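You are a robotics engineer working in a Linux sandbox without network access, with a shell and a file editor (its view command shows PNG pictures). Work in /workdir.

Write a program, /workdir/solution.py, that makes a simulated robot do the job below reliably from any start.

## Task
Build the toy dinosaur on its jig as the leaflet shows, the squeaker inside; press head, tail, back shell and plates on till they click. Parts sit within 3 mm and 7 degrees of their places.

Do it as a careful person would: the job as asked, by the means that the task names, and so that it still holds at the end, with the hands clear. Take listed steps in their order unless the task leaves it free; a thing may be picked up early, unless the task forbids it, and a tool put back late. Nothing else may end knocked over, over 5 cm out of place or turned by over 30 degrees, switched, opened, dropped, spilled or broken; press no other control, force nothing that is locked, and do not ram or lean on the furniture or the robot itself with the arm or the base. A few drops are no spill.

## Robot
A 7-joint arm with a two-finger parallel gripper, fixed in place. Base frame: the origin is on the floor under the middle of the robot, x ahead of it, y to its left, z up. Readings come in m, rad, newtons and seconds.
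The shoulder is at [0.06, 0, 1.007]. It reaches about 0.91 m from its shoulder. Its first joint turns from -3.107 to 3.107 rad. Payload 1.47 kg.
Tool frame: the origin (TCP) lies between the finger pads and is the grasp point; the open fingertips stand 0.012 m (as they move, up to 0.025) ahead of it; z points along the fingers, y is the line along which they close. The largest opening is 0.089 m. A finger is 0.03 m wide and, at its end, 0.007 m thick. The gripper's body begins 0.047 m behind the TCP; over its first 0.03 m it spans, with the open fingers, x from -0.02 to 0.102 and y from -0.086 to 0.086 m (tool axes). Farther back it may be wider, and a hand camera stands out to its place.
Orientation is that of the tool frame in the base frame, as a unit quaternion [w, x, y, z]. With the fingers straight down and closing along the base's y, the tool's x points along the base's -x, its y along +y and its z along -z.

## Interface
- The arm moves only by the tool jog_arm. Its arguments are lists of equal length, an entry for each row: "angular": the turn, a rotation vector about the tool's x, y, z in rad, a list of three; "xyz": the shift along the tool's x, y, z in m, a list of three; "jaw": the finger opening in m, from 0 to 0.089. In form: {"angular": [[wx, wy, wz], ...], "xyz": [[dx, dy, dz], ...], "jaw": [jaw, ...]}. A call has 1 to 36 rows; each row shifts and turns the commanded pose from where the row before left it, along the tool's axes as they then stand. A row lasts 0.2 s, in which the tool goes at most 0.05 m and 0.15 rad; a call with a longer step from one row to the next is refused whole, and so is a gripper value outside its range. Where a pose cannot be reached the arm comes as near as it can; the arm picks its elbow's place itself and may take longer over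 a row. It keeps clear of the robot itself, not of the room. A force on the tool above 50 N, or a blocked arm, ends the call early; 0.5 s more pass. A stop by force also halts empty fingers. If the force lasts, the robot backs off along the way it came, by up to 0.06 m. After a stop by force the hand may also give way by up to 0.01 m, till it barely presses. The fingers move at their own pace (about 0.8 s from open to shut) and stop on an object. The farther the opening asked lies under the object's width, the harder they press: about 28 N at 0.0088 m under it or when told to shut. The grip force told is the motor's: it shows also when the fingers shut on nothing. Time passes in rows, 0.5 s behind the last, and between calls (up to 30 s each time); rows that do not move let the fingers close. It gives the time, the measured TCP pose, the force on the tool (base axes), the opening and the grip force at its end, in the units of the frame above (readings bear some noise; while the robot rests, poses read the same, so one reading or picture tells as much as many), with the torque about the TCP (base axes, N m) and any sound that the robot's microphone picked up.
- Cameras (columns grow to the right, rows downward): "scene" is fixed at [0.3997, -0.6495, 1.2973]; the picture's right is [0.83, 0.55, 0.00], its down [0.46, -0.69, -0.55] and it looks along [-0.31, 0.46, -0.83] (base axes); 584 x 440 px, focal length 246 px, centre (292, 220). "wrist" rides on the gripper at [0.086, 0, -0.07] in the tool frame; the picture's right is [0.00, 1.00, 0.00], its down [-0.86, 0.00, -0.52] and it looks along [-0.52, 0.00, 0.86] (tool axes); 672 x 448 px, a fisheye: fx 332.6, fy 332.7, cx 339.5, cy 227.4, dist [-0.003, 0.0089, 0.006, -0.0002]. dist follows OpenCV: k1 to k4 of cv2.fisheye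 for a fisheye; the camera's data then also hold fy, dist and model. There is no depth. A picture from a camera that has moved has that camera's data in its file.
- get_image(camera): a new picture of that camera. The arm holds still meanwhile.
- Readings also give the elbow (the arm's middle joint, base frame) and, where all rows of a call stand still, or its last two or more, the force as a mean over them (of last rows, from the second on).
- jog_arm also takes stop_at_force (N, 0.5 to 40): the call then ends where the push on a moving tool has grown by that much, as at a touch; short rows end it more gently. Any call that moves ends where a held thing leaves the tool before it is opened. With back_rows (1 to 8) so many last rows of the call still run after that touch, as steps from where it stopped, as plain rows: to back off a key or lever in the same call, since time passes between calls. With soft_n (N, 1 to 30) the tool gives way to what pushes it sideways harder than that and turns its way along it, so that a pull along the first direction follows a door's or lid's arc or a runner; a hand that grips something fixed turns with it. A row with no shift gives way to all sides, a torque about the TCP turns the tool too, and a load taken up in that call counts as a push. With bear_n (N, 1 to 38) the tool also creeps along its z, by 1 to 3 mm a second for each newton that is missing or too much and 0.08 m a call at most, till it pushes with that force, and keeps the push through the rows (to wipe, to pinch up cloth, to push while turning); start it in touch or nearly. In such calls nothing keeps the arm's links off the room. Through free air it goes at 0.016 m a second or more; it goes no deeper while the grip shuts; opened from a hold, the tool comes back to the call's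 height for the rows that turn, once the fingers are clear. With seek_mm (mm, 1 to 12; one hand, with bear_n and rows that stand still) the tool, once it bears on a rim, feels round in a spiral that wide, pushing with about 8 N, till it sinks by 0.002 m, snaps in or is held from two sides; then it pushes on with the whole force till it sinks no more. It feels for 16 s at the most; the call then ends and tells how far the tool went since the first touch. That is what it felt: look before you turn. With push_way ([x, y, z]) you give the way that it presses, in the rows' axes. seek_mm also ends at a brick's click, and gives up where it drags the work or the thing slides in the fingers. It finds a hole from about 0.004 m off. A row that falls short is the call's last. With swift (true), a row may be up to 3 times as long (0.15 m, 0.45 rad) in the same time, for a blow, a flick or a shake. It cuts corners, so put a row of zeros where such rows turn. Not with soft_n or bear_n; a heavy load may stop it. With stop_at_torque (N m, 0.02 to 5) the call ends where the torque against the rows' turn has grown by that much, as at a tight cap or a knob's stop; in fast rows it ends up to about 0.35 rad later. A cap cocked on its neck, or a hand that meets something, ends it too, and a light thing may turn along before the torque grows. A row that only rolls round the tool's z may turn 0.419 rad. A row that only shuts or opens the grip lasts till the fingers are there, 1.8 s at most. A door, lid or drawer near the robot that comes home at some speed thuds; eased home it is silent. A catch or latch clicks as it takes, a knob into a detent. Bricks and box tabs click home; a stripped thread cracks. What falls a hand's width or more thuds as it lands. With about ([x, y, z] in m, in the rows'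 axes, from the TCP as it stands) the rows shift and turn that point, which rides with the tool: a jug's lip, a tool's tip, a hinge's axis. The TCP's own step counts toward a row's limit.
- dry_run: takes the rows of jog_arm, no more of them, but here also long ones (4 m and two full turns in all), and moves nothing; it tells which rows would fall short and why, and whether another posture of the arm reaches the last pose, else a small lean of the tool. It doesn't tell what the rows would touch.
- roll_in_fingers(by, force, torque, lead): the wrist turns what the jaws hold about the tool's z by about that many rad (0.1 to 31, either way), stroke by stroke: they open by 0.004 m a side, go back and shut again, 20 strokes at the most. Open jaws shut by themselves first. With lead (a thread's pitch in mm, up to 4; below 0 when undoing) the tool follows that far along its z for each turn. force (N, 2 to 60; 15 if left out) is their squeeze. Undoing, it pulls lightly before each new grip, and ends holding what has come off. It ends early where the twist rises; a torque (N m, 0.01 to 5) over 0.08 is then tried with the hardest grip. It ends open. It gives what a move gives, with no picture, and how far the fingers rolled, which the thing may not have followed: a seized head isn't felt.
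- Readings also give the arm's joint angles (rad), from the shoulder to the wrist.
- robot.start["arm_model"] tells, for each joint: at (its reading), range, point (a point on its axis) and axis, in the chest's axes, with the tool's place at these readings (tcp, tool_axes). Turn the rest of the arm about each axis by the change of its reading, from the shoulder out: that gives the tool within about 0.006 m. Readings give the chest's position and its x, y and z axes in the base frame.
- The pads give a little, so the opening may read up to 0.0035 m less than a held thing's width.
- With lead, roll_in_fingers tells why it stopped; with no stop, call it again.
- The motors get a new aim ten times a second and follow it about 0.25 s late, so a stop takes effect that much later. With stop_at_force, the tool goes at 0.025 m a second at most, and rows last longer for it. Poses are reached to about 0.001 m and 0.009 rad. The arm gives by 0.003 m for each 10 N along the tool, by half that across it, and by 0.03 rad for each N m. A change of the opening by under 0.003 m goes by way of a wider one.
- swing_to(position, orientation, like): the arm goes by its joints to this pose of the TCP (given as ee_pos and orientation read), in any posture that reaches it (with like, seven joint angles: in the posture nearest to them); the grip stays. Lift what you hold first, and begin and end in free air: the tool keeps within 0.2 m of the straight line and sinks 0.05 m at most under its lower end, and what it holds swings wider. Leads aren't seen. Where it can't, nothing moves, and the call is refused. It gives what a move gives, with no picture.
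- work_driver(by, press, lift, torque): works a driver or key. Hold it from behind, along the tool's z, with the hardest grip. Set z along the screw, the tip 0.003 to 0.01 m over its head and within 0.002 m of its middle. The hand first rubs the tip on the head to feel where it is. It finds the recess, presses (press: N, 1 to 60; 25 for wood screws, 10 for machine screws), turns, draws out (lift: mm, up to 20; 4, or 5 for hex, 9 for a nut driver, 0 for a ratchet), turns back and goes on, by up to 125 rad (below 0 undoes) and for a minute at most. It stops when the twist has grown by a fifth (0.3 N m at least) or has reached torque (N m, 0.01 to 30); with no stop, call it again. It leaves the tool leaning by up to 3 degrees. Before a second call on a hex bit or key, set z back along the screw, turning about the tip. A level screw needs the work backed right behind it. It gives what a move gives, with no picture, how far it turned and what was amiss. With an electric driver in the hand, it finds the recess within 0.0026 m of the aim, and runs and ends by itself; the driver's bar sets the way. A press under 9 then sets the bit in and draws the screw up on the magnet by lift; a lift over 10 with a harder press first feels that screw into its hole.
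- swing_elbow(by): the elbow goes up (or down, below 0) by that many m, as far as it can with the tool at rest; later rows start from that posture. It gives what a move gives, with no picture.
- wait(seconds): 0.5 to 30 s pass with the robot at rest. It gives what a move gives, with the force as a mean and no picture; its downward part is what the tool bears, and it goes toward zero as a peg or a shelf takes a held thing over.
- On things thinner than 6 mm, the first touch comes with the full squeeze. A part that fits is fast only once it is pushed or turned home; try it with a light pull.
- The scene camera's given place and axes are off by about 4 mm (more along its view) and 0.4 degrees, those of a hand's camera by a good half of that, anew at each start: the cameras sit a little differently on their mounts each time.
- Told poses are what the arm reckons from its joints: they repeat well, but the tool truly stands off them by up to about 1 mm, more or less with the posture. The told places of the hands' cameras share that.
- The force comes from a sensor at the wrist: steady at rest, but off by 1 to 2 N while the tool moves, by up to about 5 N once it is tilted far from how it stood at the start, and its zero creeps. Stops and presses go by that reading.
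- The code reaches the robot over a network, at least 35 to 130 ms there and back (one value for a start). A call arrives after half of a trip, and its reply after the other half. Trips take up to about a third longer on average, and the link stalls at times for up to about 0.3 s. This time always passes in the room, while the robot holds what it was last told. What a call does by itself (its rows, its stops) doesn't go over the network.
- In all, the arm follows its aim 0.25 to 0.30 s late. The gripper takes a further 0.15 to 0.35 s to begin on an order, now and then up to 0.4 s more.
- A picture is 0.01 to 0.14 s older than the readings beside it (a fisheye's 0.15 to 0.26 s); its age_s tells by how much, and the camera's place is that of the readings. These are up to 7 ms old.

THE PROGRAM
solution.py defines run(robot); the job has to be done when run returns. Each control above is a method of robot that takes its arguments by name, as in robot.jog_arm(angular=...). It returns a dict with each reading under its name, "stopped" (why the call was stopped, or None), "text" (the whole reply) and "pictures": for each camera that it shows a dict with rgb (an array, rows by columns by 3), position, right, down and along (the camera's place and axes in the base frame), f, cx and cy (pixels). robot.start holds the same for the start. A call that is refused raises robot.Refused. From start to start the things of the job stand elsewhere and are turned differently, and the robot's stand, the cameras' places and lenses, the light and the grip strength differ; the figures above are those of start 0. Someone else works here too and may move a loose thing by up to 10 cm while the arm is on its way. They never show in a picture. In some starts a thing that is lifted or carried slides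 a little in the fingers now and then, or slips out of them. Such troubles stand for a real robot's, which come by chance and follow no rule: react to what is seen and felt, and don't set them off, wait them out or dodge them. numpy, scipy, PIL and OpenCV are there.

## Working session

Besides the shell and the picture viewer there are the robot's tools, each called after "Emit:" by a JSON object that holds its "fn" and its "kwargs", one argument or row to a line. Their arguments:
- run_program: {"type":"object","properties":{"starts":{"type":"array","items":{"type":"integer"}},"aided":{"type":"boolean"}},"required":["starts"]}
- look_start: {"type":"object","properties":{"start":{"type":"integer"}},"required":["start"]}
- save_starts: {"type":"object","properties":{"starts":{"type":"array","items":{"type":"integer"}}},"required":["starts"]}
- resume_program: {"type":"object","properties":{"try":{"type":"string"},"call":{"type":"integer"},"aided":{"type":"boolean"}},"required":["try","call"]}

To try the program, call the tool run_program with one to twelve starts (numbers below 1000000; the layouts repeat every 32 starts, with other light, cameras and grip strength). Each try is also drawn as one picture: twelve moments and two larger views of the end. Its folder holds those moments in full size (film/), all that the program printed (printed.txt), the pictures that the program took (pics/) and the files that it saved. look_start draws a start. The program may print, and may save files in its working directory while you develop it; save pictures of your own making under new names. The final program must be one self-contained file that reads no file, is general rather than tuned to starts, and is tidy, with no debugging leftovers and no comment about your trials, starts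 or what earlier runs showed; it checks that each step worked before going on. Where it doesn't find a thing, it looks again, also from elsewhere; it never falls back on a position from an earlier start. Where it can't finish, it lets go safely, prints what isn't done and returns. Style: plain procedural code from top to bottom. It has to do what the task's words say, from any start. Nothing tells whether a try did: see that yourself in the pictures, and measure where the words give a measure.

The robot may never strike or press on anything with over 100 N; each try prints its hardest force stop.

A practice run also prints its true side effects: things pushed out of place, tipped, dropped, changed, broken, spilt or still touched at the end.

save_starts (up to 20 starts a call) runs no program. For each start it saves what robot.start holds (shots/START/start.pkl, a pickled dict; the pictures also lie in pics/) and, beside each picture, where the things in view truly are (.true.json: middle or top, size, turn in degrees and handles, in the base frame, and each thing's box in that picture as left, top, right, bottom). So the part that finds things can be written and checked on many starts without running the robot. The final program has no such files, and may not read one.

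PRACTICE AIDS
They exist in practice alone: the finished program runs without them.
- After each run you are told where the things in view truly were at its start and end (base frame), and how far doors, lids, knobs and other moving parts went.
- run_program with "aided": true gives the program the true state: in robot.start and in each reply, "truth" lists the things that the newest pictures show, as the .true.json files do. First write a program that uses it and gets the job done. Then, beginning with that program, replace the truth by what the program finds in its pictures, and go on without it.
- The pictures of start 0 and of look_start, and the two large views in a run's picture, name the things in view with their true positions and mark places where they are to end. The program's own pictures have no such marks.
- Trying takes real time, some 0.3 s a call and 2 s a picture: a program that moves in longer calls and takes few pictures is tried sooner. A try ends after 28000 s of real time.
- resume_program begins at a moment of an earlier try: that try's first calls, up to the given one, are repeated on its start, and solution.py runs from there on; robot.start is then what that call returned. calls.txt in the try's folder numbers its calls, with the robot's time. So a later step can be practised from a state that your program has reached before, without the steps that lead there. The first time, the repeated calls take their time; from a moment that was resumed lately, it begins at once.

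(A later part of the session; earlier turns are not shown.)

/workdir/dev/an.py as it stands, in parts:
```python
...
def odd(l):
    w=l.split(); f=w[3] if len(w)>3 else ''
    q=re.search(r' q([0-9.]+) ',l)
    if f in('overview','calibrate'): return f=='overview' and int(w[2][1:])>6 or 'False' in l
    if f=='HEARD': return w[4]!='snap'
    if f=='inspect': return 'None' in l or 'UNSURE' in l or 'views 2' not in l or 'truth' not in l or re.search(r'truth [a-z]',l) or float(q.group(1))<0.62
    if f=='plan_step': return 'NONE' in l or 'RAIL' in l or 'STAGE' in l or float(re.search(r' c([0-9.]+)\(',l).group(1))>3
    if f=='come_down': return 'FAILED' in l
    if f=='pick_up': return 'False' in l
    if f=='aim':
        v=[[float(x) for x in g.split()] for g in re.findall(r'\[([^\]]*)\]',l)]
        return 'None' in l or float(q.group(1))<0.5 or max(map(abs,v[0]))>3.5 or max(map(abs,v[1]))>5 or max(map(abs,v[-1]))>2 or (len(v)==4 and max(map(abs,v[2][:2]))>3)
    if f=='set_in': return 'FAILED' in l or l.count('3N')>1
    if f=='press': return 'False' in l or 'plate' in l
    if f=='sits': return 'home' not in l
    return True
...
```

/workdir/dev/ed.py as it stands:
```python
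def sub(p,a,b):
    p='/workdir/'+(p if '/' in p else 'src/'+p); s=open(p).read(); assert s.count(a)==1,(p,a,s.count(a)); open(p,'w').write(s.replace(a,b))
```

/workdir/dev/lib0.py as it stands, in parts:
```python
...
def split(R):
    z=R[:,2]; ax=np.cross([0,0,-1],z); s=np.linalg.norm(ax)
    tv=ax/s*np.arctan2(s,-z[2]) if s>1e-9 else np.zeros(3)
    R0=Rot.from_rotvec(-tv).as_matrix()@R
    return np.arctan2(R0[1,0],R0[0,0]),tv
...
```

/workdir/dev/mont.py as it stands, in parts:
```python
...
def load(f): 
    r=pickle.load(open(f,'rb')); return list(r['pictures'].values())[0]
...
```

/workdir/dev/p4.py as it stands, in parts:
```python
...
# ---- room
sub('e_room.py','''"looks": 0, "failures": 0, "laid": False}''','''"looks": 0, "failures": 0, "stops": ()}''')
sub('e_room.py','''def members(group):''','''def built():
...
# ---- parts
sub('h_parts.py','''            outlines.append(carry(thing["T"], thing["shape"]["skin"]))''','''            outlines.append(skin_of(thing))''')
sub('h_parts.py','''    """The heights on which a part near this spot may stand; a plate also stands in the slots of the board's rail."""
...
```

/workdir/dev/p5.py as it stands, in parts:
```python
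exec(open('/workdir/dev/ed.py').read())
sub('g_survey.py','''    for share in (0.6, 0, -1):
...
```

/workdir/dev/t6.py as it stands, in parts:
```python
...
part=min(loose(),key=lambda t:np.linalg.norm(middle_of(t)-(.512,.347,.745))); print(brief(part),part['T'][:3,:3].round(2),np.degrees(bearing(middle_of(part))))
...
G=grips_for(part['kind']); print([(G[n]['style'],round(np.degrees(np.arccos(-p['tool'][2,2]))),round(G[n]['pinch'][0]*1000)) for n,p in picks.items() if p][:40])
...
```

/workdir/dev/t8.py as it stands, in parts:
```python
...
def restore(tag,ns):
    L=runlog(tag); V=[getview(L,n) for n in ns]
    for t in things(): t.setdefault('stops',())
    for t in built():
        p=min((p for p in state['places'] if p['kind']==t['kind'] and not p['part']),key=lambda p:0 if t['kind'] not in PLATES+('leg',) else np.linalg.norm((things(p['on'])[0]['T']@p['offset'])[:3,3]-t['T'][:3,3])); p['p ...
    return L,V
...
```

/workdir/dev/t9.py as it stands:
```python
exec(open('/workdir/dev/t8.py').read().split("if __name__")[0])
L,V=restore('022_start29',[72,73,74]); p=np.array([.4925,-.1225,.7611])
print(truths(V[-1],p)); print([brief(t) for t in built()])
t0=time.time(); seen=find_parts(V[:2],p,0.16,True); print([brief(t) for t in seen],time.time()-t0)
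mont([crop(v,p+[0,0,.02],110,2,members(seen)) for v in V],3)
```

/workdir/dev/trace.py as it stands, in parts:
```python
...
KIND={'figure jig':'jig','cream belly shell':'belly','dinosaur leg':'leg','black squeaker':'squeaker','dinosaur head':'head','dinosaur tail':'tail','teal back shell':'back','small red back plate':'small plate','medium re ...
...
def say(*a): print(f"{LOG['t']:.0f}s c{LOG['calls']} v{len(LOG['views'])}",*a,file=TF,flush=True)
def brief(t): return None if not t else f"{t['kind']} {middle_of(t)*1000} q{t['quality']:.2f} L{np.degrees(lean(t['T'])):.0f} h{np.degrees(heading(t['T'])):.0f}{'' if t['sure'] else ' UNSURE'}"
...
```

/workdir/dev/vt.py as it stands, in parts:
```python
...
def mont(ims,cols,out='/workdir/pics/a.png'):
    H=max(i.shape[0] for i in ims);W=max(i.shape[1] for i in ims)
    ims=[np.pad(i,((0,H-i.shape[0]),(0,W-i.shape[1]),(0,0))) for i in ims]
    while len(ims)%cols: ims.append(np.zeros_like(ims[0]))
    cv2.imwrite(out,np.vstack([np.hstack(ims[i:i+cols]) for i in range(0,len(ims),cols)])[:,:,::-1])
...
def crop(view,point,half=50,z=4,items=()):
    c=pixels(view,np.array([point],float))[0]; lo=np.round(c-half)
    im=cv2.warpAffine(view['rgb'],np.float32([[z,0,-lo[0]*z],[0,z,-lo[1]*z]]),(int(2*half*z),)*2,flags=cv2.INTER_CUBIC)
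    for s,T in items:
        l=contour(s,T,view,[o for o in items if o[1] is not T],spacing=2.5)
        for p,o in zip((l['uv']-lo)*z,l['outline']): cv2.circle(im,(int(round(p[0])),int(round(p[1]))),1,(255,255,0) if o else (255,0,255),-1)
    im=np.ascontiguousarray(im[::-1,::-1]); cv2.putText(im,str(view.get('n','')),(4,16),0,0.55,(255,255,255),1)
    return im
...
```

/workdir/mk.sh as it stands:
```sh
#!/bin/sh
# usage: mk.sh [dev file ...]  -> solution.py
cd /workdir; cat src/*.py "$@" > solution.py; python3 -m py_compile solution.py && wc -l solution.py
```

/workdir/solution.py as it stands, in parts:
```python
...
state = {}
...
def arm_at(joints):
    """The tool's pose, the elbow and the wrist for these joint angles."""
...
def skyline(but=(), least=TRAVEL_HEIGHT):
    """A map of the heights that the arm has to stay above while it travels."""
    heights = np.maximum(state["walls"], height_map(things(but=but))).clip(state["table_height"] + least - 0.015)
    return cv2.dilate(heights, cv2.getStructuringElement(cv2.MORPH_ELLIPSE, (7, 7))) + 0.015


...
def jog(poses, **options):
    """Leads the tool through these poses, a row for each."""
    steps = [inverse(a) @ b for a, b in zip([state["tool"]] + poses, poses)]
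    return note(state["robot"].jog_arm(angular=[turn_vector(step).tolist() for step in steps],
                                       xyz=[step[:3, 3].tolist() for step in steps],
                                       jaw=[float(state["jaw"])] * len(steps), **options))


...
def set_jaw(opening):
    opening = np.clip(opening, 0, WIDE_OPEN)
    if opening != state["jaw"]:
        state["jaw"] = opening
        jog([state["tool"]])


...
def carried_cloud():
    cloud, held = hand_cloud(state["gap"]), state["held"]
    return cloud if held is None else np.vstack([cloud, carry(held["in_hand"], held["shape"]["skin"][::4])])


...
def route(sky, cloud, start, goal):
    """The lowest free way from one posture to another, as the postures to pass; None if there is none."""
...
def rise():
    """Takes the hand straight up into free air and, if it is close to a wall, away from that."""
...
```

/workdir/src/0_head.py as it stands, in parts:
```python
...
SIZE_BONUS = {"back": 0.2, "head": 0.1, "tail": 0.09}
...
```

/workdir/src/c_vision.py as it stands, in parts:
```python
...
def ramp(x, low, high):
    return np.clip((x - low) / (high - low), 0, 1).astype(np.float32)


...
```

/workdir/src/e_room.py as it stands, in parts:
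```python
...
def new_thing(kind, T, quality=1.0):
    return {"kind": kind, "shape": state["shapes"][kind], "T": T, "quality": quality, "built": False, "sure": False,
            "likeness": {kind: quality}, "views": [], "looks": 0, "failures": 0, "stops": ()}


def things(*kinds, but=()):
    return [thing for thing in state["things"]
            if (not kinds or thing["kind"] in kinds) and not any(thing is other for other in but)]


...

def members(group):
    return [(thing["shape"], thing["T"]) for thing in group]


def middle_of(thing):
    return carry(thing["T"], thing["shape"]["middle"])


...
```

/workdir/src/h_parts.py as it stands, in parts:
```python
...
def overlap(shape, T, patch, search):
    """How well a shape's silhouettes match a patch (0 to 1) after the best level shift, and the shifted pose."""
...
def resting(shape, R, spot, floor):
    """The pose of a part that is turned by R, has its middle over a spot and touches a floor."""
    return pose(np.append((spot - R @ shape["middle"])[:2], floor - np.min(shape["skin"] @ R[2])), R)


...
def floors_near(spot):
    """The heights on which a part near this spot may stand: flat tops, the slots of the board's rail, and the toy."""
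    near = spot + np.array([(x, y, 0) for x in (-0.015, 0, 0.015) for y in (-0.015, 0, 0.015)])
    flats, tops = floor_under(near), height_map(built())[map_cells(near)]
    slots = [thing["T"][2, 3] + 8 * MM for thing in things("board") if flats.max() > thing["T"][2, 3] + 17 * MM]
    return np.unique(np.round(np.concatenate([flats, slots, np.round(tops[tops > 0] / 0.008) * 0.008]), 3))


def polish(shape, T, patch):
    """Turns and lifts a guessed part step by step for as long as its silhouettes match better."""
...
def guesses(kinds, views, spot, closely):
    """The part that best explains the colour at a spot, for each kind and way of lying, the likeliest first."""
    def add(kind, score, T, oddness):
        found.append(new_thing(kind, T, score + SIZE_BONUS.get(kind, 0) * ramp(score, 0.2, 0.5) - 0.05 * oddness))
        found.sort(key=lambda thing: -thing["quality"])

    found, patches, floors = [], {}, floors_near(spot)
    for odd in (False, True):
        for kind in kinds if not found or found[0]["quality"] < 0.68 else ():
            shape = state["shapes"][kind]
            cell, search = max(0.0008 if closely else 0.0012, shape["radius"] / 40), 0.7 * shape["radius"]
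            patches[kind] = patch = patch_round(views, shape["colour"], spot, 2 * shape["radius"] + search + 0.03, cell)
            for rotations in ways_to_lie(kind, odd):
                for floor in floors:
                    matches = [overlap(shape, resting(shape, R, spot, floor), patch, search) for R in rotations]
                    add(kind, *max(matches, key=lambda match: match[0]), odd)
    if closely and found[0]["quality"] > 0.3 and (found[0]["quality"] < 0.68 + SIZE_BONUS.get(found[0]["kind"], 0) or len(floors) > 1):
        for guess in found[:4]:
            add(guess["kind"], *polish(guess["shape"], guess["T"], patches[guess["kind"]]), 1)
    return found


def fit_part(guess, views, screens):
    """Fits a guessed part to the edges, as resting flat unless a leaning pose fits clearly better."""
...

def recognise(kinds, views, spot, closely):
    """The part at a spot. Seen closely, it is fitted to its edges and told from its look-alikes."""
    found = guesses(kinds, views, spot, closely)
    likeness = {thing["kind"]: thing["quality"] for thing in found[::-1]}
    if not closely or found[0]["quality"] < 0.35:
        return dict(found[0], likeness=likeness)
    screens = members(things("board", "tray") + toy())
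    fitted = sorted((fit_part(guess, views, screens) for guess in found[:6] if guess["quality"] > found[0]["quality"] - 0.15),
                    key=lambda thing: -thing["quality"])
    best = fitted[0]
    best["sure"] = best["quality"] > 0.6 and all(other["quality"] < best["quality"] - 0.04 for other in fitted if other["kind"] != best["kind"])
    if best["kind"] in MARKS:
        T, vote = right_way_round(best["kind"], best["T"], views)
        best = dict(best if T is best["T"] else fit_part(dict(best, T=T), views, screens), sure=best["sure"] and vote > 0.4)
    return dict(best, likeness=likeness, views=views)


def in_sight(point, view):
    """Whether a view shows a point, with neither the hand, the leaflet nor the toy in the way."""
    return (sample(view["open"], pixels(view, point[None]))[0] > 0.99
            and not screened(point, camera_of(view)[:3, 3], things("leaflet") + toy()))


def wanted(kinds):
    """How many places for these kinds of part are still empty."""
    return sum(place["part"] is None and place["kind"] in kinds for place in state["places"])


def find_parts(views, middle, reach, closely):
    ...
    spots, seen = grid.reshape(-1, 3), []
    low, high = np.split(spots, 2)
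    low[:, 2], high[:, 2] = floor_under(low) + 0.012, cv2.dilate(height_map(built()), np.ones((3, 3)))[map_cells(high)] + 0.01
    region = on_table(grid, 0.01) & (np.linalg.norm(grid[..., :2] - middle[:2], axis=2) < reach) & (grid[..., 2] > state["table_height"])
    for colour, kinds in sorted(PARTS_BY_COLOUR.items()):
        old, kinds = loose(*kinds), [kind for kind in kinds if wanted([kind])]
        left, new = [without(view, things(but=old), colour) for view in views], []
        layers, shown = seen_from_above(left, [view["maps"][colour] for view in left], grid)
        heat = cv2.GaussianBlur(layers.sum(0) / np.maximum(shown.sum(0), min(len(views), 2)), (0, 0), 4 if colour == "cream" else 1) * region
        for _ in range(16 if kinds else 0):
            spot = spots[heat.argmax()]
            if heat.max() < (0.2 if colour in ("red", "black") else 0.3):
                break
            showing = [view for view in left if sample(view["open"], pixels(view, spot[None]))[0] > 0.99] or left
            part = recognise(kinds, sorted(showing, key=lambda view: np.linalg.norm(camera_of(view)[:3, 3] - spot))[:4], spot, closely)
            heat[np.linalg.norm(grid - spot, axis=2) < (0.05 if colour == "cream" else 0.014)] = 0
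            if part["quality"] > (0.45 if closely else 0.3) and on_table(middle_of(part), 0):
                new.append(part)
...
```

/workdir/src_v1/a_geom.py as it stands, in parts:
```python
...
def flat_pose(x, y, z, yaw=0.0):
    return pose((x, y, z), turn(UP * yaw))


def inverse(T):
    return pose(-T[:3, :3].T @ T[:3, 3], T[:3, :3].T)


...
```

View /workdir/pics/a.png

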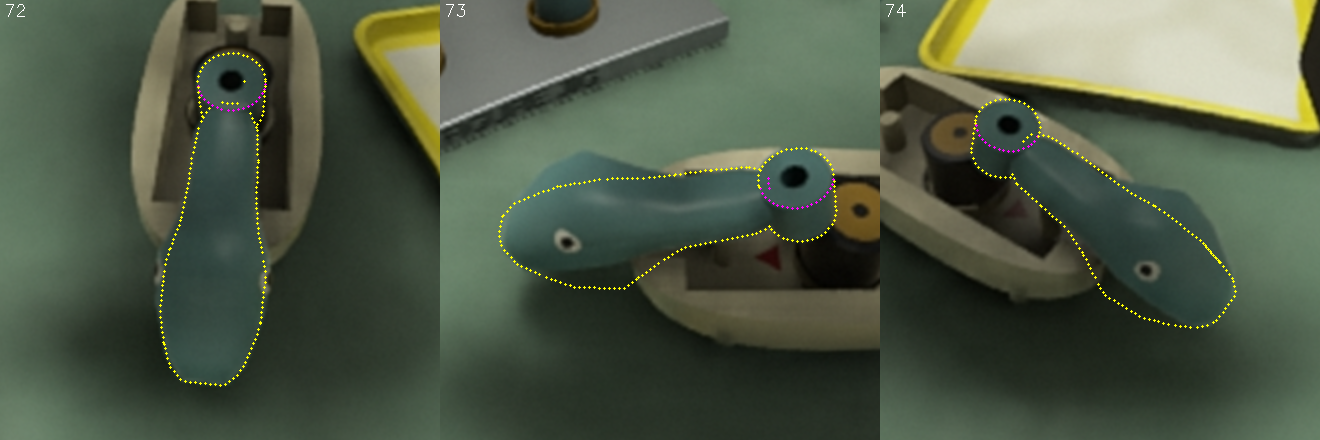

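```bash
cd /workdir && cat > dev/p6.py <<'EOF'
exec(open('/workdir/dev/ed.py').read())
sub('h_parts.py','''    def add(kind, score, T, oddness):
        found.append(new_thing(kind, T, score + SIZE_BONUS.get(kind, 0) * ramp(score, 0.2, 0.5) - 0.05 * oddness))
        found.sort(key=lambda thing: -thing["quality"])

    found, patches, floors = [], {}, floors_near(spot)
''','''    def guess(kind, score, T, odd):
        return new_thing(kind, T, score + SIZE_BONUS.get(kind, 0) * ramp(score, 0.2, 0.5) - 0.05 * odd)

    found, leaders, floors = [], [], floors_near(spot)
''')
sub('h_parts.py','''kinds if not found or found[0]["quality"] < 0.68 else ():''','''kinds if max((thing["quality"] for thing in found), default=0) < 0.68 else ():''')
sub('h_parts.py','''            patches[kind] = patch = patch_round''','''            patch = patch_round''')
sub('h_parts.py','''                for floor in floors:
                    matches = [overlap(shape, resting(shape, R, spot, floor), patch, search) for R in rotations]
                    add(kind, *max(matches, key=lambda match: match[0]), odd)
    if closely and found[0]["quality"] > 0.3 and (found[0]["quality"] < 0.68 + SIZE_BONUS.get(found[0]["kind"], 0) or len(floors) > 1):
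        for guess in found[:4]:
            add(guess["kind"], *polish(guess["shape"], guess["T"], patches[guess["kind"]]), 1)
    return found
''','''                matches = [max((overlap(shape, resting(shape, R, spot, floor), patch, search) for R in rotations),
                               key=lambda match: match[0]) for floor in floors]
                found += [guess(kind, *match, odd) for match in matches]
                leaders.append((max(found[-len(floors):], key=quality_of), patch))
    best = max(found, key=quality_of)
    if closely and best["quality"] > 0.3 and (best["quality"] < 0.68 + SIZE_BONUS.get(best["kind"], 0) or len(floors) > 1):
        for thing, patch in sorted(leaders, key=lambda leader: -leader[0]["quality"])[:5]:
            found.append(guess(thing["kind"], *polish(thing["shape"], thing["T"], patch), True))
    return sorted(found, key=quality_of, reverse=True)
''')
sub('e_room.py','''def members(group):''','''def quality_of(thing):
    return thing["quality"]


def members(group):''')
sub('h_parts.py','''    fitted = sorted((fit_part(guess, views, screens) for guess in found[:6] if guess["quality"] > found[0]["quality"] - 0.15),
                    key=lambda thing: -thing["quality"])
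    best = fitted[0]
''','''    fitted = [fit_part(guess, views, screens) for guess in found[:7] if guess["quality"] > found[0]["quality"] - 0.15]
    best = max(fitted, key=quality_of)
''')
EOF
python3 dev/p6.py; cat >> dev/t9.py <<'EOF'
pl=[t for t in seen if 'plate' in t['kind']]
if pl: mont([crop(v,middle_of(pl[0]),60,3,members(pl)) for v in V[:2]]+[crop(V[1],p+[0,0,.02],90,2,members(seen))],3)
EOF
OMP_NUM_THREADS=1 python3 dev/t9.py | tail -1
```

```text
['small plate [ 575.3 -279.1  804.4] q0.65 L132 h28', 'head [ 490.4 -121.2  777.2] q0.69 L165 h-22'] 21.36641240119934
```

View /workdir/pics/a.png

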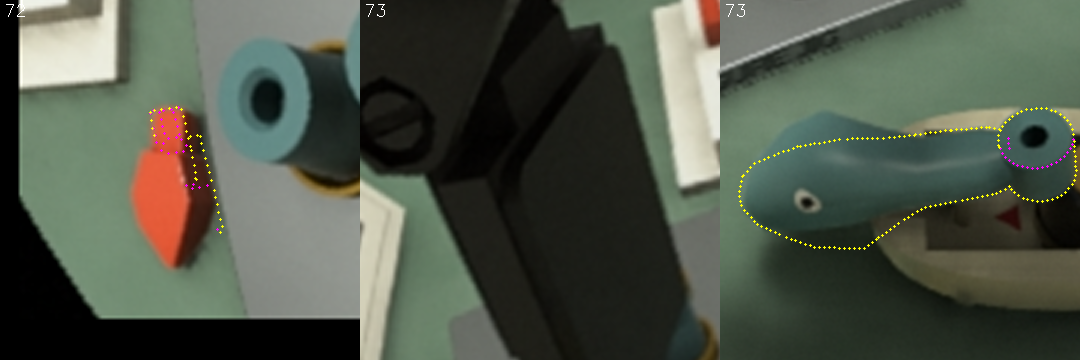

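```bash
cd /workdir && cat > dev/p7.py <<'EOF'
exec(open('/workdir/dev/ed.py').read())
sub('h_parts.py','''    best["sure"] = best["quality"] > 0.6 and all(other["quality"] < best["quality"] - 0.04 for other in fitted if other["kind"] != best["kind"])
''','''    best["sure"] = (best["quality"] > 0.6 and sum(in_sight(middle_of(best), view) for view in views) > 1
                    and all(other["quality"] < best["quality"] - 0.04 for other in fitted if other["kind"] != best["kind"]))
''')
sub('h_parts.py','''        heat = cv2.GaussianBlur(layers.sum(0) / np.maximum(shown.sum(0), min(len(views), 2)), (0, 0), 4 if colour == "cream" else 1) * region
''','''        heat = layers.sum(0) / np.maximum(shown.sum(0), min(len(views), 2))
        heat[len(heat) // 2:] = (2 * heat - 1)[len(heat) // 2:].clip(0)
        heat = cv2.GaussianBlur(heat, (0, 0), 4 if colour == "cream" else 1) * region
''')
s=open('/workdir/src/h_parts.py').read()
a=s.index('def in_sight'); b=s.index('def wanted'); blk=s[a:b]; s=s[:a]+s[b:]; s=s.replace('def recognise',blk+'def recognise')
open('/workdir/src/h_parts.py','w').write(s)
EOF
python3 dev/p7.py; cat > dev/t9.py <<'EOF'
exec(open('/workdir/dev/t8.py').read().split("if __name__")[0])
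L,V=restore('022_start29',[72,73,74]); p=np.array([.4925,-.1225,.7811])
for moved in (0,1):
    if moved:
        b=things('belly')[0]; x=[x for x in V[-1]['truth'] if KIND[x['name']]=='belly'][0]; T=flat_pose(x['centre'][0],x['centre'][1],.74,np.radians(x['yaw']+180)); M=T@inverse(b['T'])
        for t in things('belly','squeaker'): t['T']=M@t['T']
    t0=time.time(); G=guesses(('back','head','tail'),V[:2],p,True); print(floors_near(p),time.time()-t0)
    for g in G[:7]: print(brief(g),'|',brief(fit_part(g,V[:2],[])))
EOF
OMP_NUM_THREADS=1 python3 dev/t9.py
```

```text
[0.74] 1.9318735599517822
head [ 488.7 -122.5  775.6] q0.84 L160 h-21 UNSURE | head [ 490.2 -121.3  777. ] q0.69 L164 h-22 UNSURE
head [ 488.7 -133.9  772.9] q0.77 L22 h3 UNSURE | head [ 487.5 -131.2  775.4] q0.49 L17 h-1 UNSURE
tail [ 488.6 -134.1  759.9] q0.70 L160 h180 UNSURE | tail [ 489.1 -134.6  759.6] q0.43 L160 h-180 UNSURE
back [ 472.4 -133.5  759.8] q0.66 L63 h-18 UNSURE | back [ 471.5 -133.9  759.1] q0.36 L65 h-16 UNSURE
back [ 472.4 -133.5  759.8] q0.66 L63 h162 UNSURE | back [ 471.4 -133.8  759.2] q0.35 L65 h165 UNSURE
tail [ 484.8 -134.1  756.9] q0.62 L180 h180 UNSURE | tail [ 485.6 -134.9  756.9] q0.38 L180 h-179 UNSURE
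head [ 472.3 -137.6  754.9] q0.61 L0 h0 UNSURE | head [ 469.5 -139.8  755.1] q0.33 L0 h2 UNSURE
[0.74  0.76  0.776] 1.4239652156829834
head [ 493.8 -122.5  790.9] q0.89 L20 h-21 UNSURE | head [ 493.9 -122.7  790.6] q0.84 L17 h-22 UNSURE
head [ 493.8 -122.5  790.9] q0.84 L0 h-20 UNSURE | head [ 493.9 -122.7  790.6] q0.83 L17 h-22 UNSURE
tail [ 484.8 -119.9  789. ] q0.77 L0 h170 UNSURE | tail [ 484.6 -118.5  789.1] q0.40 L0 h171 UNSURE
head [ 490.  -123.8  774.9] q0.76 L0 h-20 UNSURE | head [ 491.  -122.6  784.4] q0.55 L2 h-20 UNSURE
tail [ 486.1 -119.9  789. ] q0.73 L9 h170 UNSURE | tail [ 486.2 -118.   793.5] q0.43 L13 h169 UNSURE
tail [ 487.4 -126.4  773. ] q0.69 L0 h160 UNSURE | tail [ 488.  -126.5  773.1] q0.37 L0 h165 UNSURE
back [ 474.2 -133.5  753.1] q0.67 L60 h157 UNSURE | back [ 475.1 -135.5  751. ] q0.35 L61 h162 UNSURE
```

```bash
cd /workdir && OMP_NUM_THREADS=1 python3 - <<'EOF'
import pickle,numpy as np
J={n:[round(float(v),3) for v in [T for k,T in pickle.load(open(f'dev/lay/{n}.pkl','rb'))['things'] if k=='jig'][0][:2,3]] for n in range(32)}
open('dev/drop.py','w').write('''

# dev: forced drops
JIGS=%r
def layout(): return min(JIGS,key=lambda n:np.linalg.norm(things('jig')[0]['T'][:2,3]-JIGS[n]))
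_deliver=deliver; RNG=[]; DROPPED=[]
def deliver(part,place,bearers):
    if not RNG: RNG.append(np.random.default_rng(SEED+layout())); say('LAYOUT',layout())
    rng=RNG[0]; kind=part['kind'].split()[-1]
    if layout() in DROP_LAYOUTS and DROPPED.count(kind)<DROP_MOST and rng.random()<DROP_P.get(kind,0):
        DROPPED.append(kind); rise()
        stops=route(skyline(but=[part]),carried_cloud(),state['joints'],place['joints'])
        if stops:
            way=np.vstack([np.linspace(a,b,int(np.linalg.norm(arm_at(a)[0][:3,3]-arm_at(b)[0][:3,3])/0.02+np.abs(a-b).sum()/0.1)+2) for a,b in zip([state['joints']]+stops,stops)])
            k=int(np.clip(rng.uniform(0,1.15)*len(way),1,len(way)-1))
            for i in range(0,max(k-3,0),30): jog([arm_at(j)[0] for j in way[i:min(i+30,k-3)]])
            state['jaw']=state['gap']+0.004
            jog([arm_at(j)[0] for j in way[max(k-3,0):k+4]]); jog([state['tool']]*3); set_jaw(0)
            say('FORCED DROP',part['kind'],state['tool'][:3,3]*1000,f'{k}/{len(way)} gap {state["gap"]*1000:.1f}')
    return _deliver(part,place,bearers)
'''%J)
EOF
cat > dev/cfg.py <<'EOF'

SEED=0; DROP_LAYOUTS=(12,14,19,22,30); DROP_MOST=1; LIMIT=1900
DROP_P={'leg':0.4,'belly':0.7,'squeaker':0.7,'head':0.8,'tail':0.8,'back':0.7,'plate':0.4}
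EOF
sed -i "s/^    if f=='come_down'/    if f=='LAYOUT': return False\n    if f=='come_down'/" dev/an.py
./mk.sh dev/trace.py dev/cfg.py dev/drop.py; python3 -m pyflakes solution.py 2>/dev/null | head
```

```text
2106 solution.py
```

Emit:
{"fn": "run_program", "kwargs": {
  "starts": [1,3,5,8,13,28,29,12,14,19,22,30],
  "aided": true
}}

```text
start 1: the program ran to its end; ended at 1565 s after 765 calls; force stops 0; side effects: none; picture: runs/023_start1/film.png
truly, at the start (base frame, m): figure jig middle [0.534, 0.187, 0.75], turned -45.0 degrees; cream belly shell middle [0.263, 0.52, 0.763], turned -177.0 degrees; dinosaur leg middle [0.63, 0.322, 0.754], turned 19.0 degrees; dinosaur leg middle [0.758, 0.219, 0.754], turned 110.0 degrees; dinosaur leg middle [0.472, 0.118, 0.754], turned 139.0 degrees; dinosaur leg middle [0.785, 0.064, 0.757], turned -125.0 degrees; black squeaker middle [0.48, 0.023, 0.752], turned 19.0 degrees; dinosaur head middle [0.359, 0.44, 0.759], turned -18.0 degrees; dinosaur tail middle [0.452, 0.33, 0.759], turned -88.0 degrees; teal back shell middle [0.284, 0.234, 0.761], turned 105.0 degrees; medium red back plate middle [0.626, 0.379, 0.758], turned -176.0 degrees; medium red back plate middle [0.761, -0.133, 0.745], turned 45.0 degrees; tray of dinosaur shells middle [0.355, 0.389, 0.747], turned -46.0 degrees
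truly, at the end (base frame, m): figure jig middle [0.534, 0.187, 0.75], turned -45.0 degrees; cream belly shell middle [0.534, 0.188, 0.791], turned -45.0 degrees; dinosaur leg middle [0.499, 0.201, 0.768], turned 50.0 degrees; dinosaur head middle [0.482, 0.239, 0.809], turned -45.0 degrees; dinosaur tail middle [0.587, 0.135, 0.809], turned -45.0 degrees; teal back shell middle [0.534, 0.188, 0.824], turned -45.0 degrees; small red back plate middle [0.565, 0.157, 0.847], turned 136.0 degrees; medium red back plate middle [0.55, 0.172, 0.853], turned 134.0 degrees; large red back plate middle [0.534, 0.188, 0.856], turned -45.0 degrees; medium red back plate middle [0.517, 0.204, 0.853], turned 135.0 degrees; small red back plate middle [0.502, 0.219, 0.847], turned -46.0 degrees; tray of dinosaur shells middle [0.355, 0.389, 0.747], turned -46.0 degrees
The dinosaur is built.

start 3: the simulator could not run this start; take another

start 5: the simulator could not run this start; take another

start 8: the program ran to its end; ended at 1214 s after 499 calls; force stops 0; side effects: none; picture: runs/023_start8/film.png
truly, at the start (base frame, m): figure jig middle [0.527, 0.307, 0.75], turned -87.0 degrees; cream belly shell middle [0.375, 0.219, 0.759], turned 142.0 degrees; dinosaur leg middle [0.635, -0.015, 0.751], turned -46.0 degrees; dinosaur leg middle [0.879, 0.005, 0.754], turned -51.0 degrees; dinosaur leg middle [0.551, 0.067, 0.751], turned 135.0 degrees; dinosaur leg middle [0.506, 0.101, 0.754], turned 4.0 degrees; black squeaker middle [0.649, -0.061, 0.752], turned -49.0 degrees; dinosaur head middle [0.274, 0.319, 0.755], turned 176.0 degrees; dinosaur tail middle [0.49, 0.551, 0.755], turned 150.0 degrees; teal back shell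 middle [0.211, 0.575, 0.765], turned 84.0 degrees; small red back plate middle [0.724, 0.267, 0.754], turned 33.0 degrees; medium red back plate middle [0.67, 0.367, 0.758], turned -77.0 degrees; small red back plate middle [0.852, 0.168, 0.754], turned -67.0 degrees; tray of dinosaur shells middle [0.271, 0.54, 0.747], turned -42.0 degrees
truly, at the end (base frame, m): figure jig middle [0.527, 0.307, 0.75], turned -87.0 degrees; cream belly shell middle [0.408, 0.342, 0.759], turned 55.0 degrees; dinosaur leg middle [0.547, 0.269, 0.769], turned -161.0 degrees; dinosaur leg middle [0.493, 0.348, 0.771], turned -173.0 degrees; dinosaur leg middle [0.512, 0.263, 0.77], turned -173.0 degrees; dinosaur leg middle [0.54, 0.343, 0.768], turned 23.0 degrees; black squeaker middle [0.408, 0.342, 0.774], turned 102.0 degrees; dinosaur head middle [0.367, 0.282, 0.781], turned 56.0 degrees; dinosaur tail middle [0.49, 0.551, 0.755], turned 150.0 degrees; teal back shell middle [0.211, 0.575, 0.765], turned 84.0 degrees; small red back plate middle [0.724, 0.267, 0.754], turned 33.0 degrees; medium red back plate middle [0.67, 0.367, 0.758], turned -77.0 degrees; large red back plate middle [0.723, 0.15, 0.769], turned -45.0 degrees; medium red back plate middle [0.799, 0.05, 0.758], turned -32.0 degrees; small red back plate middle [0.852, 0.168, 0.754], turned -67.0 degrees; tray of dinosaur shells middle [0.271, 0.54, 0.747], turned -42.0 degrees
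Not done, not in place: head, tail, back, small plate, medium plate, large plate, medium plate, small plate

start 13: the simulator could not run this start; take another

start 28: the program ran to its end; ended at 1376 s after 794 calls; force stops 0; side effects: none; picture: runs/023_start28/film.png
truly, at the start (base frame, m): figure jig middle [0.421, 0.16, 0.75], turned -171.0 degrees; cream belly shell middle [0.14, 0.482, 0.763], turned 47.0 degrees; dinosaur leg middle [0.533, 0.079, 0.754], turned 49.0 degrees; dinosaur leg middle [0.652, 0.271, 0.754], turned 46.0 degrees; dinosaur leg middle [0.763, -0.015, 0.76], turned 48.0 degrees; dinosaur leg middle [0.704, -0.045, 0.76], turned 6.0 degrees; black squeaker middle [0.671, 0.223, 0.752], turned 103.0 degrees; dinosaur head middle [0.245, 0.334, 0.759], turned -63.0 degrees; dinosaur tail middle [0.587, 0.326, 0.755], turned -68.0 degrees; teal back shell middle [0.265, 0.507, 0.765], turned -70.0 degrees; small red back plate middle [0.857, 0.164, 0.754], turned 178.0 degrees; medium red back plate middle [0.725, 0.173, 0.745], turned -100.0 degrees; large red back plate middle [0.723, 0.08, 0.769], turned -45.0 degrees; medium red back plate middle [0.777, 0.026, 0.766], turned -45.0 degrees; small red back plate middle [0.899, 0.119, 0.754], turned 91.0 degrees; white parts board middle [0.682, 0.039, 0.749], turned -45.0 degrees
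truly, at the end (base frame, m): figure jig middle [0.421, 0.16, 0.75], turned -171.0 degrees; cream belly shell middle [0.42, 0.16, 0.791], turned -171.0 degrees; dinosaur leg middle [0.451, 0.181, 0.768], turned 36.0 degrees; dinosaur leg middle [0.384, 0.174, 0.768], turned 116.0 degrees; dinosaur head middle [0.491, 0.172, 0.809], turned -171.0 degrees; dinosaur tail middle [0.346, 0.148, 0.809], turned -170.0 degrees; teal back shell middle [0.42, 0.16, 0.824], turned -171.0 degrees; small red back plate middle [0.463, 0.167, 0.847], turned 10.0 degrees; medium red back plate middle [0.397, 0.157, 0.853], turned 8.0 degrees; large red back plate middle [0.42, 0.16, 0.856], turned 8.0 degrees; medium red back plate middle [0.443, 0.164, 0.853], turned 9.0 degrees; small red back plate middle [0.377, 0.153, 0.847], turned -171.0 degrees
The dinosaur is built.

start 29: the simulator could not run this start; take another

start 12: the simulator could not run this start; take another

start 14: the program ran to its end; ended at 1682 s after 706 calls; force stops 0; side effects: none; picture: runs/023_start14/film.png
truly, at the start (base frame, m): figure jig middle [0.46, -0.095, 0.75], turned -90.0 degrees; cream belly shell middle [0.388, 0.124, 0.763], turned 12.0 degrees; dinosaur leg middle [0.364, -0.15, 0.754], turned -127.0 degrees; dinosaur leg middle [0.533, -0.237, 0.754], turned -155.0 degrees; dinosaur leg middle [0.581, -0.028, 0.754], turned 65.0 degrees; dinosaur leg middle [0.602, -0.242, 0.754], turned -45.0 degrees; black squeaker middle [0.479, -0.233, 0.752], turned -85.0 degrees; dinosaur head middle [0.301, 0.248, 0.755], turned 70.0 degrees; dinosaur tail middle [0.642, 0.258, 0.755], turned 131.0 degrees; teal back shell middle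 [0.457, 0.288, 0.766], turned -111.0 degrees; small red back plate middle [0.485, -0.326, 0.76], turned -109.0 degrees; medium red back plate middle [0.585, -0.437, 0.758], turned -24.0 degrees; large red back plate middle [0.518, -0.355, 0.769], turned -90.0 degrees; medium red back plate middle [0.581, -0.538, 0.758], turned -80.0 degrees; small red back plate middle [0.469, -0.395, 0.76], turned -143.0 degrees; white parts board middle [0.46, -0.355, 0.749], turned -90.0 degrees
truly, at the end (base frame, m): figure jig middle [0.46, -0.095, 0.75], turned -90.0 degrees; cream belly shell middle [0.397, 0.386, 0.759], turned -27.0 degrees; dinosaur leg middle [0.444, -0.061, 0.768], turned 28.0 degrees; dinosaur leg middle [0.441, -0.137, 0.77], turned -68.0 degrees; dinosaur leg middle [0.475, -0.061, 0.768], turned 79.0 degrees; dinosaur leg middle [0.478, -0.135, 0.769], turned -17.0 degrees; black squeaker middle [0.396, 0.386, 0.774], turned 10.0 degrees; dinosaur head middle [0.332, 0.42, 0.781], turned -28.0 degrees; dinosaur tail middle [0.642, 0.258, 0.755], turned 131.0 degrees; teal back shell middle [0.443, 0.291, 0.766], turned -117.0 degrees; medium red back plate middle [0.585, -0.437, 0.758], turned -24.0 degrees; tray of dinosaur shells middle [0.461, 0.192, 0.747], turned -90.0 degrees
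Not done, not in place: head, tail, back, small plate, medium plate, large plate, medium plate, small plate

start 19: the program ran to its end; ended at 1255 s after 486 calls; force stops 0; side effects: none; picture: runs/023_start19/film.png
truly, at the start (base frame, m): figure jig middle [0.46, -0.095, 0.75], turned -90.0 degrees; cream belly shell middle [0.406, 0.188, 0.763], turned -90.0 degrees; dinosaur leg middle [0.498, -0.598, 0.754], turned -70.0 degrees; dinosaur leg middle [0.483, -0.502, 0.754], turned 145.0 degrees; dinosaur leg middle [0.641, -0.247, 0.754], turned -108.0 degrees; dinosaur leg middle [0.645, -0.508, 0.754], turned -91.0 degrees; black squeaker middle [0.575, -0.043, 0.752], turned -131.0 degrees; dinosaur head middle [0.342, -0.169, 0.755], turned 46.0 degrees; dinosaur tail middle [0.398, 0.29, 0.759], turned -174.0 degrees; teal back shell middle [0.501, 0.257, 0.765], turned -92.0 degrees; small red back plate middle [0.487, -0.238, 0.754], turned 135.0 degrees; medium red back plate middle [0.638, -0.172, 0.758], turned 161.0 degrees; large red back plate middle [0.518, -0.355, 0.769], turned -90.0 degrees; medium red back plate middle [0.538, -0.527, 0.758], turned -88.0 degrees; small red back plate middle [0.593, -0.5, 0.754], turned -122.0 degrees; white parts board middle [0.46, -0.355, 0.749], turned -90.0 degrees
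truly, at the end (base frame, m): figure jig middle [0.46, -0.095, 0.75], turned -90.0 degrees; cream belly shell middle [0.48, -0.016, 0.777], turned -74.0 degrees; dinosaur leg middle [0.479, -0.129, 0.768], turned -149.0 degrees; dinosaur leg middle [0.441, -0.129, 0.768], turned 179.0 degrees; dinosaur leg middle [0.445, -0.061, 0.768], turned -104.0 degrees; black squeaker middle [0.575, -0.043, 0.752], turned -131.0 degrees; dinosaur head middle [0.342, -0.169, 0.755], turned 46.0 degrees; dinosaur tail middle [0.398, 0.29, 0.759], turned -174.0 degrees; teal back shell middle [0.501, 0.257, 0.765], turned -92.0 degrees; small red back plate middle [0.487, -0.238, 0.754], turned 135.0 degrees; medium red back plate middle [0.638, -0.172, 0.758], turned 161.0 degrees; large red back plate middle [0.518, -0.355, 0.769], turned -90.0 degrees; medium red back plate middle [0.538, -0.527, 0.758], turned -88.0 degrees; small red back plate middle [0.593, -0.5, 0.754], turned -122.0 degrees; tray of dinosaur shells middle [0.46, 0.192, 0.747], turned -89.0 degrees
Not done, not in place: leg, belly, squeaker, head, tail, back, small plate, medium plate, large plate, medium plate, small plate

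start 22: the program ran to its end; ended at 1916 s after 603 calls; force stops 0; side effects: none; picture: runs/023_start22/film.png
truly, at the start (base frame, m): figure jig middle [0.369, -0.009, 0.75], turned -159.0 degrees; cream belly shell middle [0.418, 0.433, 0.763], turned 134.0 degrees; dinosaur leg middle [0.331, -0.199, 0.754], turned -74.0 degrees; dinosaur leg middle [0.688, -0.348, 0.754], turned 167.0 degrees; dinosaur leg middle [0.573, -0.344, 0.754], turned 59.0 degrees; dinosaur leg middle [0.318, -0.144, 0.754], turned 47.0 degrees; black squeaker middle [0.562, -0.067, 0.752], turned 120.0 degrees; dinosaur head middle [0.589, 0.009, 0.755], turned -4.0 degrees; dinosaur tail middle [0.307, 0.171, 0.755], turned -118.0 degrees; teal back shell middle [0.538, 0.355, 0.765], turned -87.0 degrees; small red back plate middle [0.612, -0.199, 0.754], turned -141.0 degrees; medium red back plate middle [0.476, -0.213, 0.764], turned -160.0 degrees; large red back plate middle [0.518, -0.305, 0.769], turned -90.0 degrees; medium red back plate middle [0.436, -0.398, 0.764], turned -69.0 degrees; small red back plate middle [0.456, -0.359, 0.76], turned -36.0 degrees; dinosaur leaflet middle [0.765, -0.073, 0.873], turned -93.0 degrees
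truly, at the end (base frame, m): figure jig middle [0.369, -0.009, 0.75], turned -159.0 degrees; cream belly shell middle [0.369, -0.009, 0.791], turned -159.0 degrees; dinosaur leg middle [0.396, 0.017, 0.768], turned -33.0 degrees; dinosaur leg middle [0.407, -0.012, 0.768], turned 179.0 degrees; dinosaur leg middle [0.331, -0.003, 0.768], turned 52.0 degrees; dinosaur leg middle [0.344, -0.039, 0.768], turned 69.0 degrees; black squeaker middle [0.504, -0.119, 0.753], turned 109.0 degrees; dinosaur head middle [0.589, 0.009, 0.755], turned -4.0 degrees; dinosaur tail middle [0.307, 0.171, 0.755], turned -118.0 degrees; teal back shell middle [0.538, 0.355, 0.765], turned -87.0 degrees; small red back plate middle [0.612, -0.199, 0.754], turned -141.0 degrees; medium red back plate middle [0.476, -0.213, 0.764], turned -160.0 degrees; white parts board middle [0.46, -0.305, 0.749], turned -90.0 degrees; dinosaur leaflet middle [0.765, -0.073, 0.873], turned -93.0 degrees; tray of dinosaur shells middle [0.503, 0.287, 0.747], turned -84.0 degrees
TIME LIMIT

start 30: the program ran to its end; ended at 1483 s after 598 calls; force stops 0; side effects: none; picture: runs/023_start30/film.png
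truly, at the start (base frame, m): figure jig middle [0.375, -0.074, 0.75], turned 86.0 degrees; cream belly shell middle [0.405, 0.193, 0.763], turned -130.0 degrees; dinosaur leg middle [0.498, -0.519, 0.754], turned 30.0 degrees; dinosaur leg middle [0.452, -0.45, 0.76], turned 175.0 degrees; dinosaur leg middle [0.556, -0.115, 0.754], turned 93.0 degrees; dinosaur leg middle [0.403, -0.21, 0.754], turned -66.0 degrees; black squeaker middle [0.332, -0.361, 0.752], turned -37.0 degrees; dinosaur head middle [0.598, -0.033, 0.755], turned 64.0 degrees; dinosaur tail middle [0.476, 0.071, 0.759], turned -160.0 degrees; teal back shell middle [0.653, 0.243, 0.761], turned 110.0 degrees; small red back plate middle [0.581, -0.201, 0.754], turned 108.0 degrees; medium red back plate middle [0.62, -0.146, 0.758], turned -99.0 degrees; large red back plate middle [0.518, -0.355, 0.769], turned -90.0 degrees; medium red back plate middle [0.436, -0.585, 0.758], turned -137.0 degrees; small red back plate middle [0.477, -0.414, 0.76], turned 104.0 degrees; tray of dinosaur shells middle [0.454, 0.195, 0.747], turned -90.0 degrees
truly, at the end (base frame, m): figure jig middle [0.375, -0.074, 0.75], turned 86.0 degrees; cream belly shell middle [0.405, 0.193, 0.763], turned -130.0 degrees; dinosaur leg middle [0.513, -0.33, 0.772], turned 43.0 degrees; dinosaur leg middle [0.358, -0.039, 0.768], turned -99.0 degrees; dinosaur leg middle [0.511, -0.132, 0.754], turned -124.0 degrees; dinosaur leg middle [0.357, -0.107, 0.768], turned -39.0 degrees; black squeaker middle [0.332, -0.361, 0.752], turned -37.0 degrees; dinosaur head middle [0.598, -0.033, 0.755], turned 64.0 degrees; dinosaur tail middle [0.476, 0.071, 0.759], turned -160.0 degrees; teal back shell middle [0.653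, 0.243, 0.761], turned 110.0 degrees; small red back plate middle [0.581, -0.201, 0.754], turned 108.0 degrees; medium red back plate middle [0.62, -0.146, 0.758], turned -99.0 degrees; large red back plate middle [0.518, -0.355, 0.769], turned -90.0 degrees; medium red back plate middle [0.436, -0.585, 0.758], turned -137.0 degrees; small red back plate middle [0.477, -0.414, 0.76], turned 104.0 degrees; dinosaur leaflet middle [0.788, -0.131, 0.873], turned -84.0 degrees
Not done, not in place: leg, leg, belly, squeaker, head, tail, back, small plate, medium plate, large plate, medium plate, small plate
```

```bash
cd /workdir && ls runs | grep 023 | tr '\n' ' '; python3 dev/an.py 023 8 14 | cut -c1-150 | head -70
```

```text
023_start1 023_start12 023_start13 023_start14 023_start19 023_start22 023_start28 023_start29 023_start3 023_start30 023_start5 023_start8 == 8
87s c38 v12 inspect teal [633.9 -15.3 751.9] r0.07 -> leg [635.4 -14.9 750.3] q0.86 L93 h133 views 3 truth [0.4 0.1 -0.7] L92
87s c38 v12 plan_step leg c7.2(p4.1 q0.8) y0 s-12 d5 t63/30 m3
168s c84 v20 inspect teal [550.5 66.9 751.9] r0.07 -> leg [551.4 67. 750.2] q0.88 L94 h134 views 3 truth [0.4 0. -0.8] L93
168s c84 v20 plan_step leg c6.0(p0.9 q2.4) y0 s-10 d3 t49/45 m7
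438s c244 v51 inspect black [542.8 340.2 745.9] r0.07 -> None views 
478s c253 v54 inspect black [542.8 340.2 745.9] r0.16 -> None views 
514s c262 v57 inspect black [538.9 341.4 754.3] r0.07 -> None views 
547s c271 v60 inspect black [538.9 341.4 754.3] r0.16 -> None views 
  ( head c1.7(p0.0 q1.4) y0 s-6 d5 t0/0 m7 )
630s c327 v71 aim hand q0.63 [0.3 -0.6 3.5] [0.5 8.3 0.7] truth [0.4 -0.1 -0.2] L8 goal [-0.6 -0.2 -0. ]
641s c337 v73 locate FAILED belly
641s c337 v73 aim hand q0.68 [-0.6 -0.4 0.1] [0.3 -0.4 -0.1] truth [-0.1 0.9 -0.3] L0 goal None
641s c337 v73 set_in FAILED short 19.7 F[0.2, -0.3, -0.6] 3N:8.2
641s c337 v73 deliver FAILED gap 18.0
654s c346 v75 hover BLOCKED h16 short 26.8 F[0.2, 0.0, -0.9]
656s c348 v75 give_up lost_at None
664s c355 v77 review 3 upset True loose near: ['head [510.2 343.6 751.4] q0.59 L3 h173 UNSURE', 'tail [511.2 258.9 760.4] q0.49 L106 h-167 UNSURE']
716s c368 v81 inspect teal [510.2 343.6 751.4] r0.07 -> None views 
780s c380 v85 inspect teal [510.2 343.6 751.4] r0.16 -> tail [513.7 250.5 752.6] q0.54 L84 h-171 UNSURE views 2
819s c386 v87 plan_step head NONE
  ( head c1.7(p0.1 q1.3) y0 s-6 d5 t0/0 m7 )
892s c396 v90 has_stayed True [0.4 -0.2 1.3]
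898s c399 v90 come_down FAILED at 5.2
900s c401 v90 pick_up False gap 32.5/18.3
  ( head c1.7(p0.1 q1.3) y0 s-6 d5 t1/0 m7 )
960s c426 v97 come_down FAILED at 4.8
963s c428 v97 pick_up False gap 32.5/18.3
986s c438 v100 inspect teal [523.7 344.5 756.7] r0.07 -> None views 
  ( head c1.7(p0.1 q1.3) y0 s-6 d5 t11/0 m7 )
1038s c448 v103 has_stayed True [0.2 -0.8 1.5]
1043s c450 v103 come_down FAILED at 19.1
1045s c452 v103 pick_up False gap 31.9/18.3
  ( head c1.7(p0.1 q1.3) y0 s-6 d5 t3/0 m7 )
1094s c466 v106 come_down FAILED at 4.4
1097s c468 v106 pick_up False gap 31.9/18.3
1158s c481 v110 inspect teal [368.4 279.8 780.3] r0.07 -> head [364.2 282.8 774.6] q0.60 L90 h-120 UNSURE views 4 truth [-3.8 2.8 -6.4] L1
1158s c481 v110 plan_step head NONE
  ( head c1.7(p0.0 q1.3) y0 s-6 d5 t2/0 m7 )
1208s c494 v113 come_down FAILED at 4.6
1210s c496 v113 pick_up False gap 31.9/18.3
1214s c498 v113 END cpu 610.329003265 [('head', 8)]
== 14
  ( leg c0.0(p0.0 q0.0) y0 s0 d8 t1/0 m7 )
187s c122 v26 FORCED DROP leg [388.3 -129.4 840.7] 1/15 gap 0.0
189s c123 v26 deliver FAILED gap 0.0
190s c124 v26 give_up lost_at [0.4 -0.1 0.8]
198s c131 v28 review 0 upset True loose near: ['squeaker [473.4 -65.7 760.6] q0.48 L41 h23 UNSURE', 'squeaker [443.4 -61.4 751.7] q0.47 L44 h-124 UNSU
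274s c179 v39 plan_step leg c5.7(p2.5 q0.8) y0 s-10 d3 t64/30 m7
  ( belly c0.1(p0.0 q0.1) y0 s0 d9 t0/0 m7 )
419s c245 v49 FORCED DROP belly [458.7 -73.9 849. ] 28/35 gap 0.0
420s c246 v49 deliver FAILED gap 0.0
421s c247 v49 give_up lost_at [0.5 -0.1 0.8]
429s c254 v51 review 1 upset True loose near: ['squeaker [474.3 -59.3 748.8] q0.54 L56 h5 UNSURE', 'squeaker [449.1 -65.7 766.2] q0.48 L90 h34 UNSURE'
468s c266 v55 plan_step belly STAGE-upright c3.7(p0.2 q0.1) y0 s0 d9 t17/0 m7
486s c270 v56 has_stayed True [-2.1 -1.3 0.5]
498s c280 v57 aim hand q0.37 [-0.1 -0.5 12.4] [-0. -3. 1.7] truth [-1.4 -3. -13. ] L16 goal [0. 0. 0.]
516s c293 v59 review 1 upset True loose near: ['squeaker [454.4 -25.1 746. ] q0.65 L109 h73 UNSURE', 'squeaker [479.8 -235.2 752.5] q0.92 L0 h-2', 'sq
597s c338 v69 inspect black [441.2 -129.9 750.3] r0.07 -> None views 
680s c356 v75 inspect black [454.4 -25.1 746. ] r0.07 -> squeaker [473.8 -62.8 752.5] q0.57 L85 h50 UNSURE views 4 truth leg[-2.2 -1.8 -15.5] L0
719s c365 v78 inspect black [454.4 -25.1 746. ] r0.16 -> None views 
750s c374 v81 inspect black [441.2 -129.9 750.3] r0.07 -> None views 
796s c389 v86 inspect black [454.4 -25.1 746. ] r0.07 -> None views 
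873s c401 v90 inspect black [454.4 -25.1 746. ] r0.16 -> None views 
940s c410 v93 inspect black [476.2 -62.8 763. ] r0.07 -> None views 
  ( head c1.6(p0.0 q1.3) y0 s-6 d5 t0/0 m7 )
1100s c473 v105 HEARD thud
1103s c475 v105 FORCED DROP head [418.5 161. 848.1] 18/51 gap 0.0
1105s c476 v105 deliver FAILED gap 0.0
1106s c477 v105 give_up lost_at [0.5 -0. 0.8]
```

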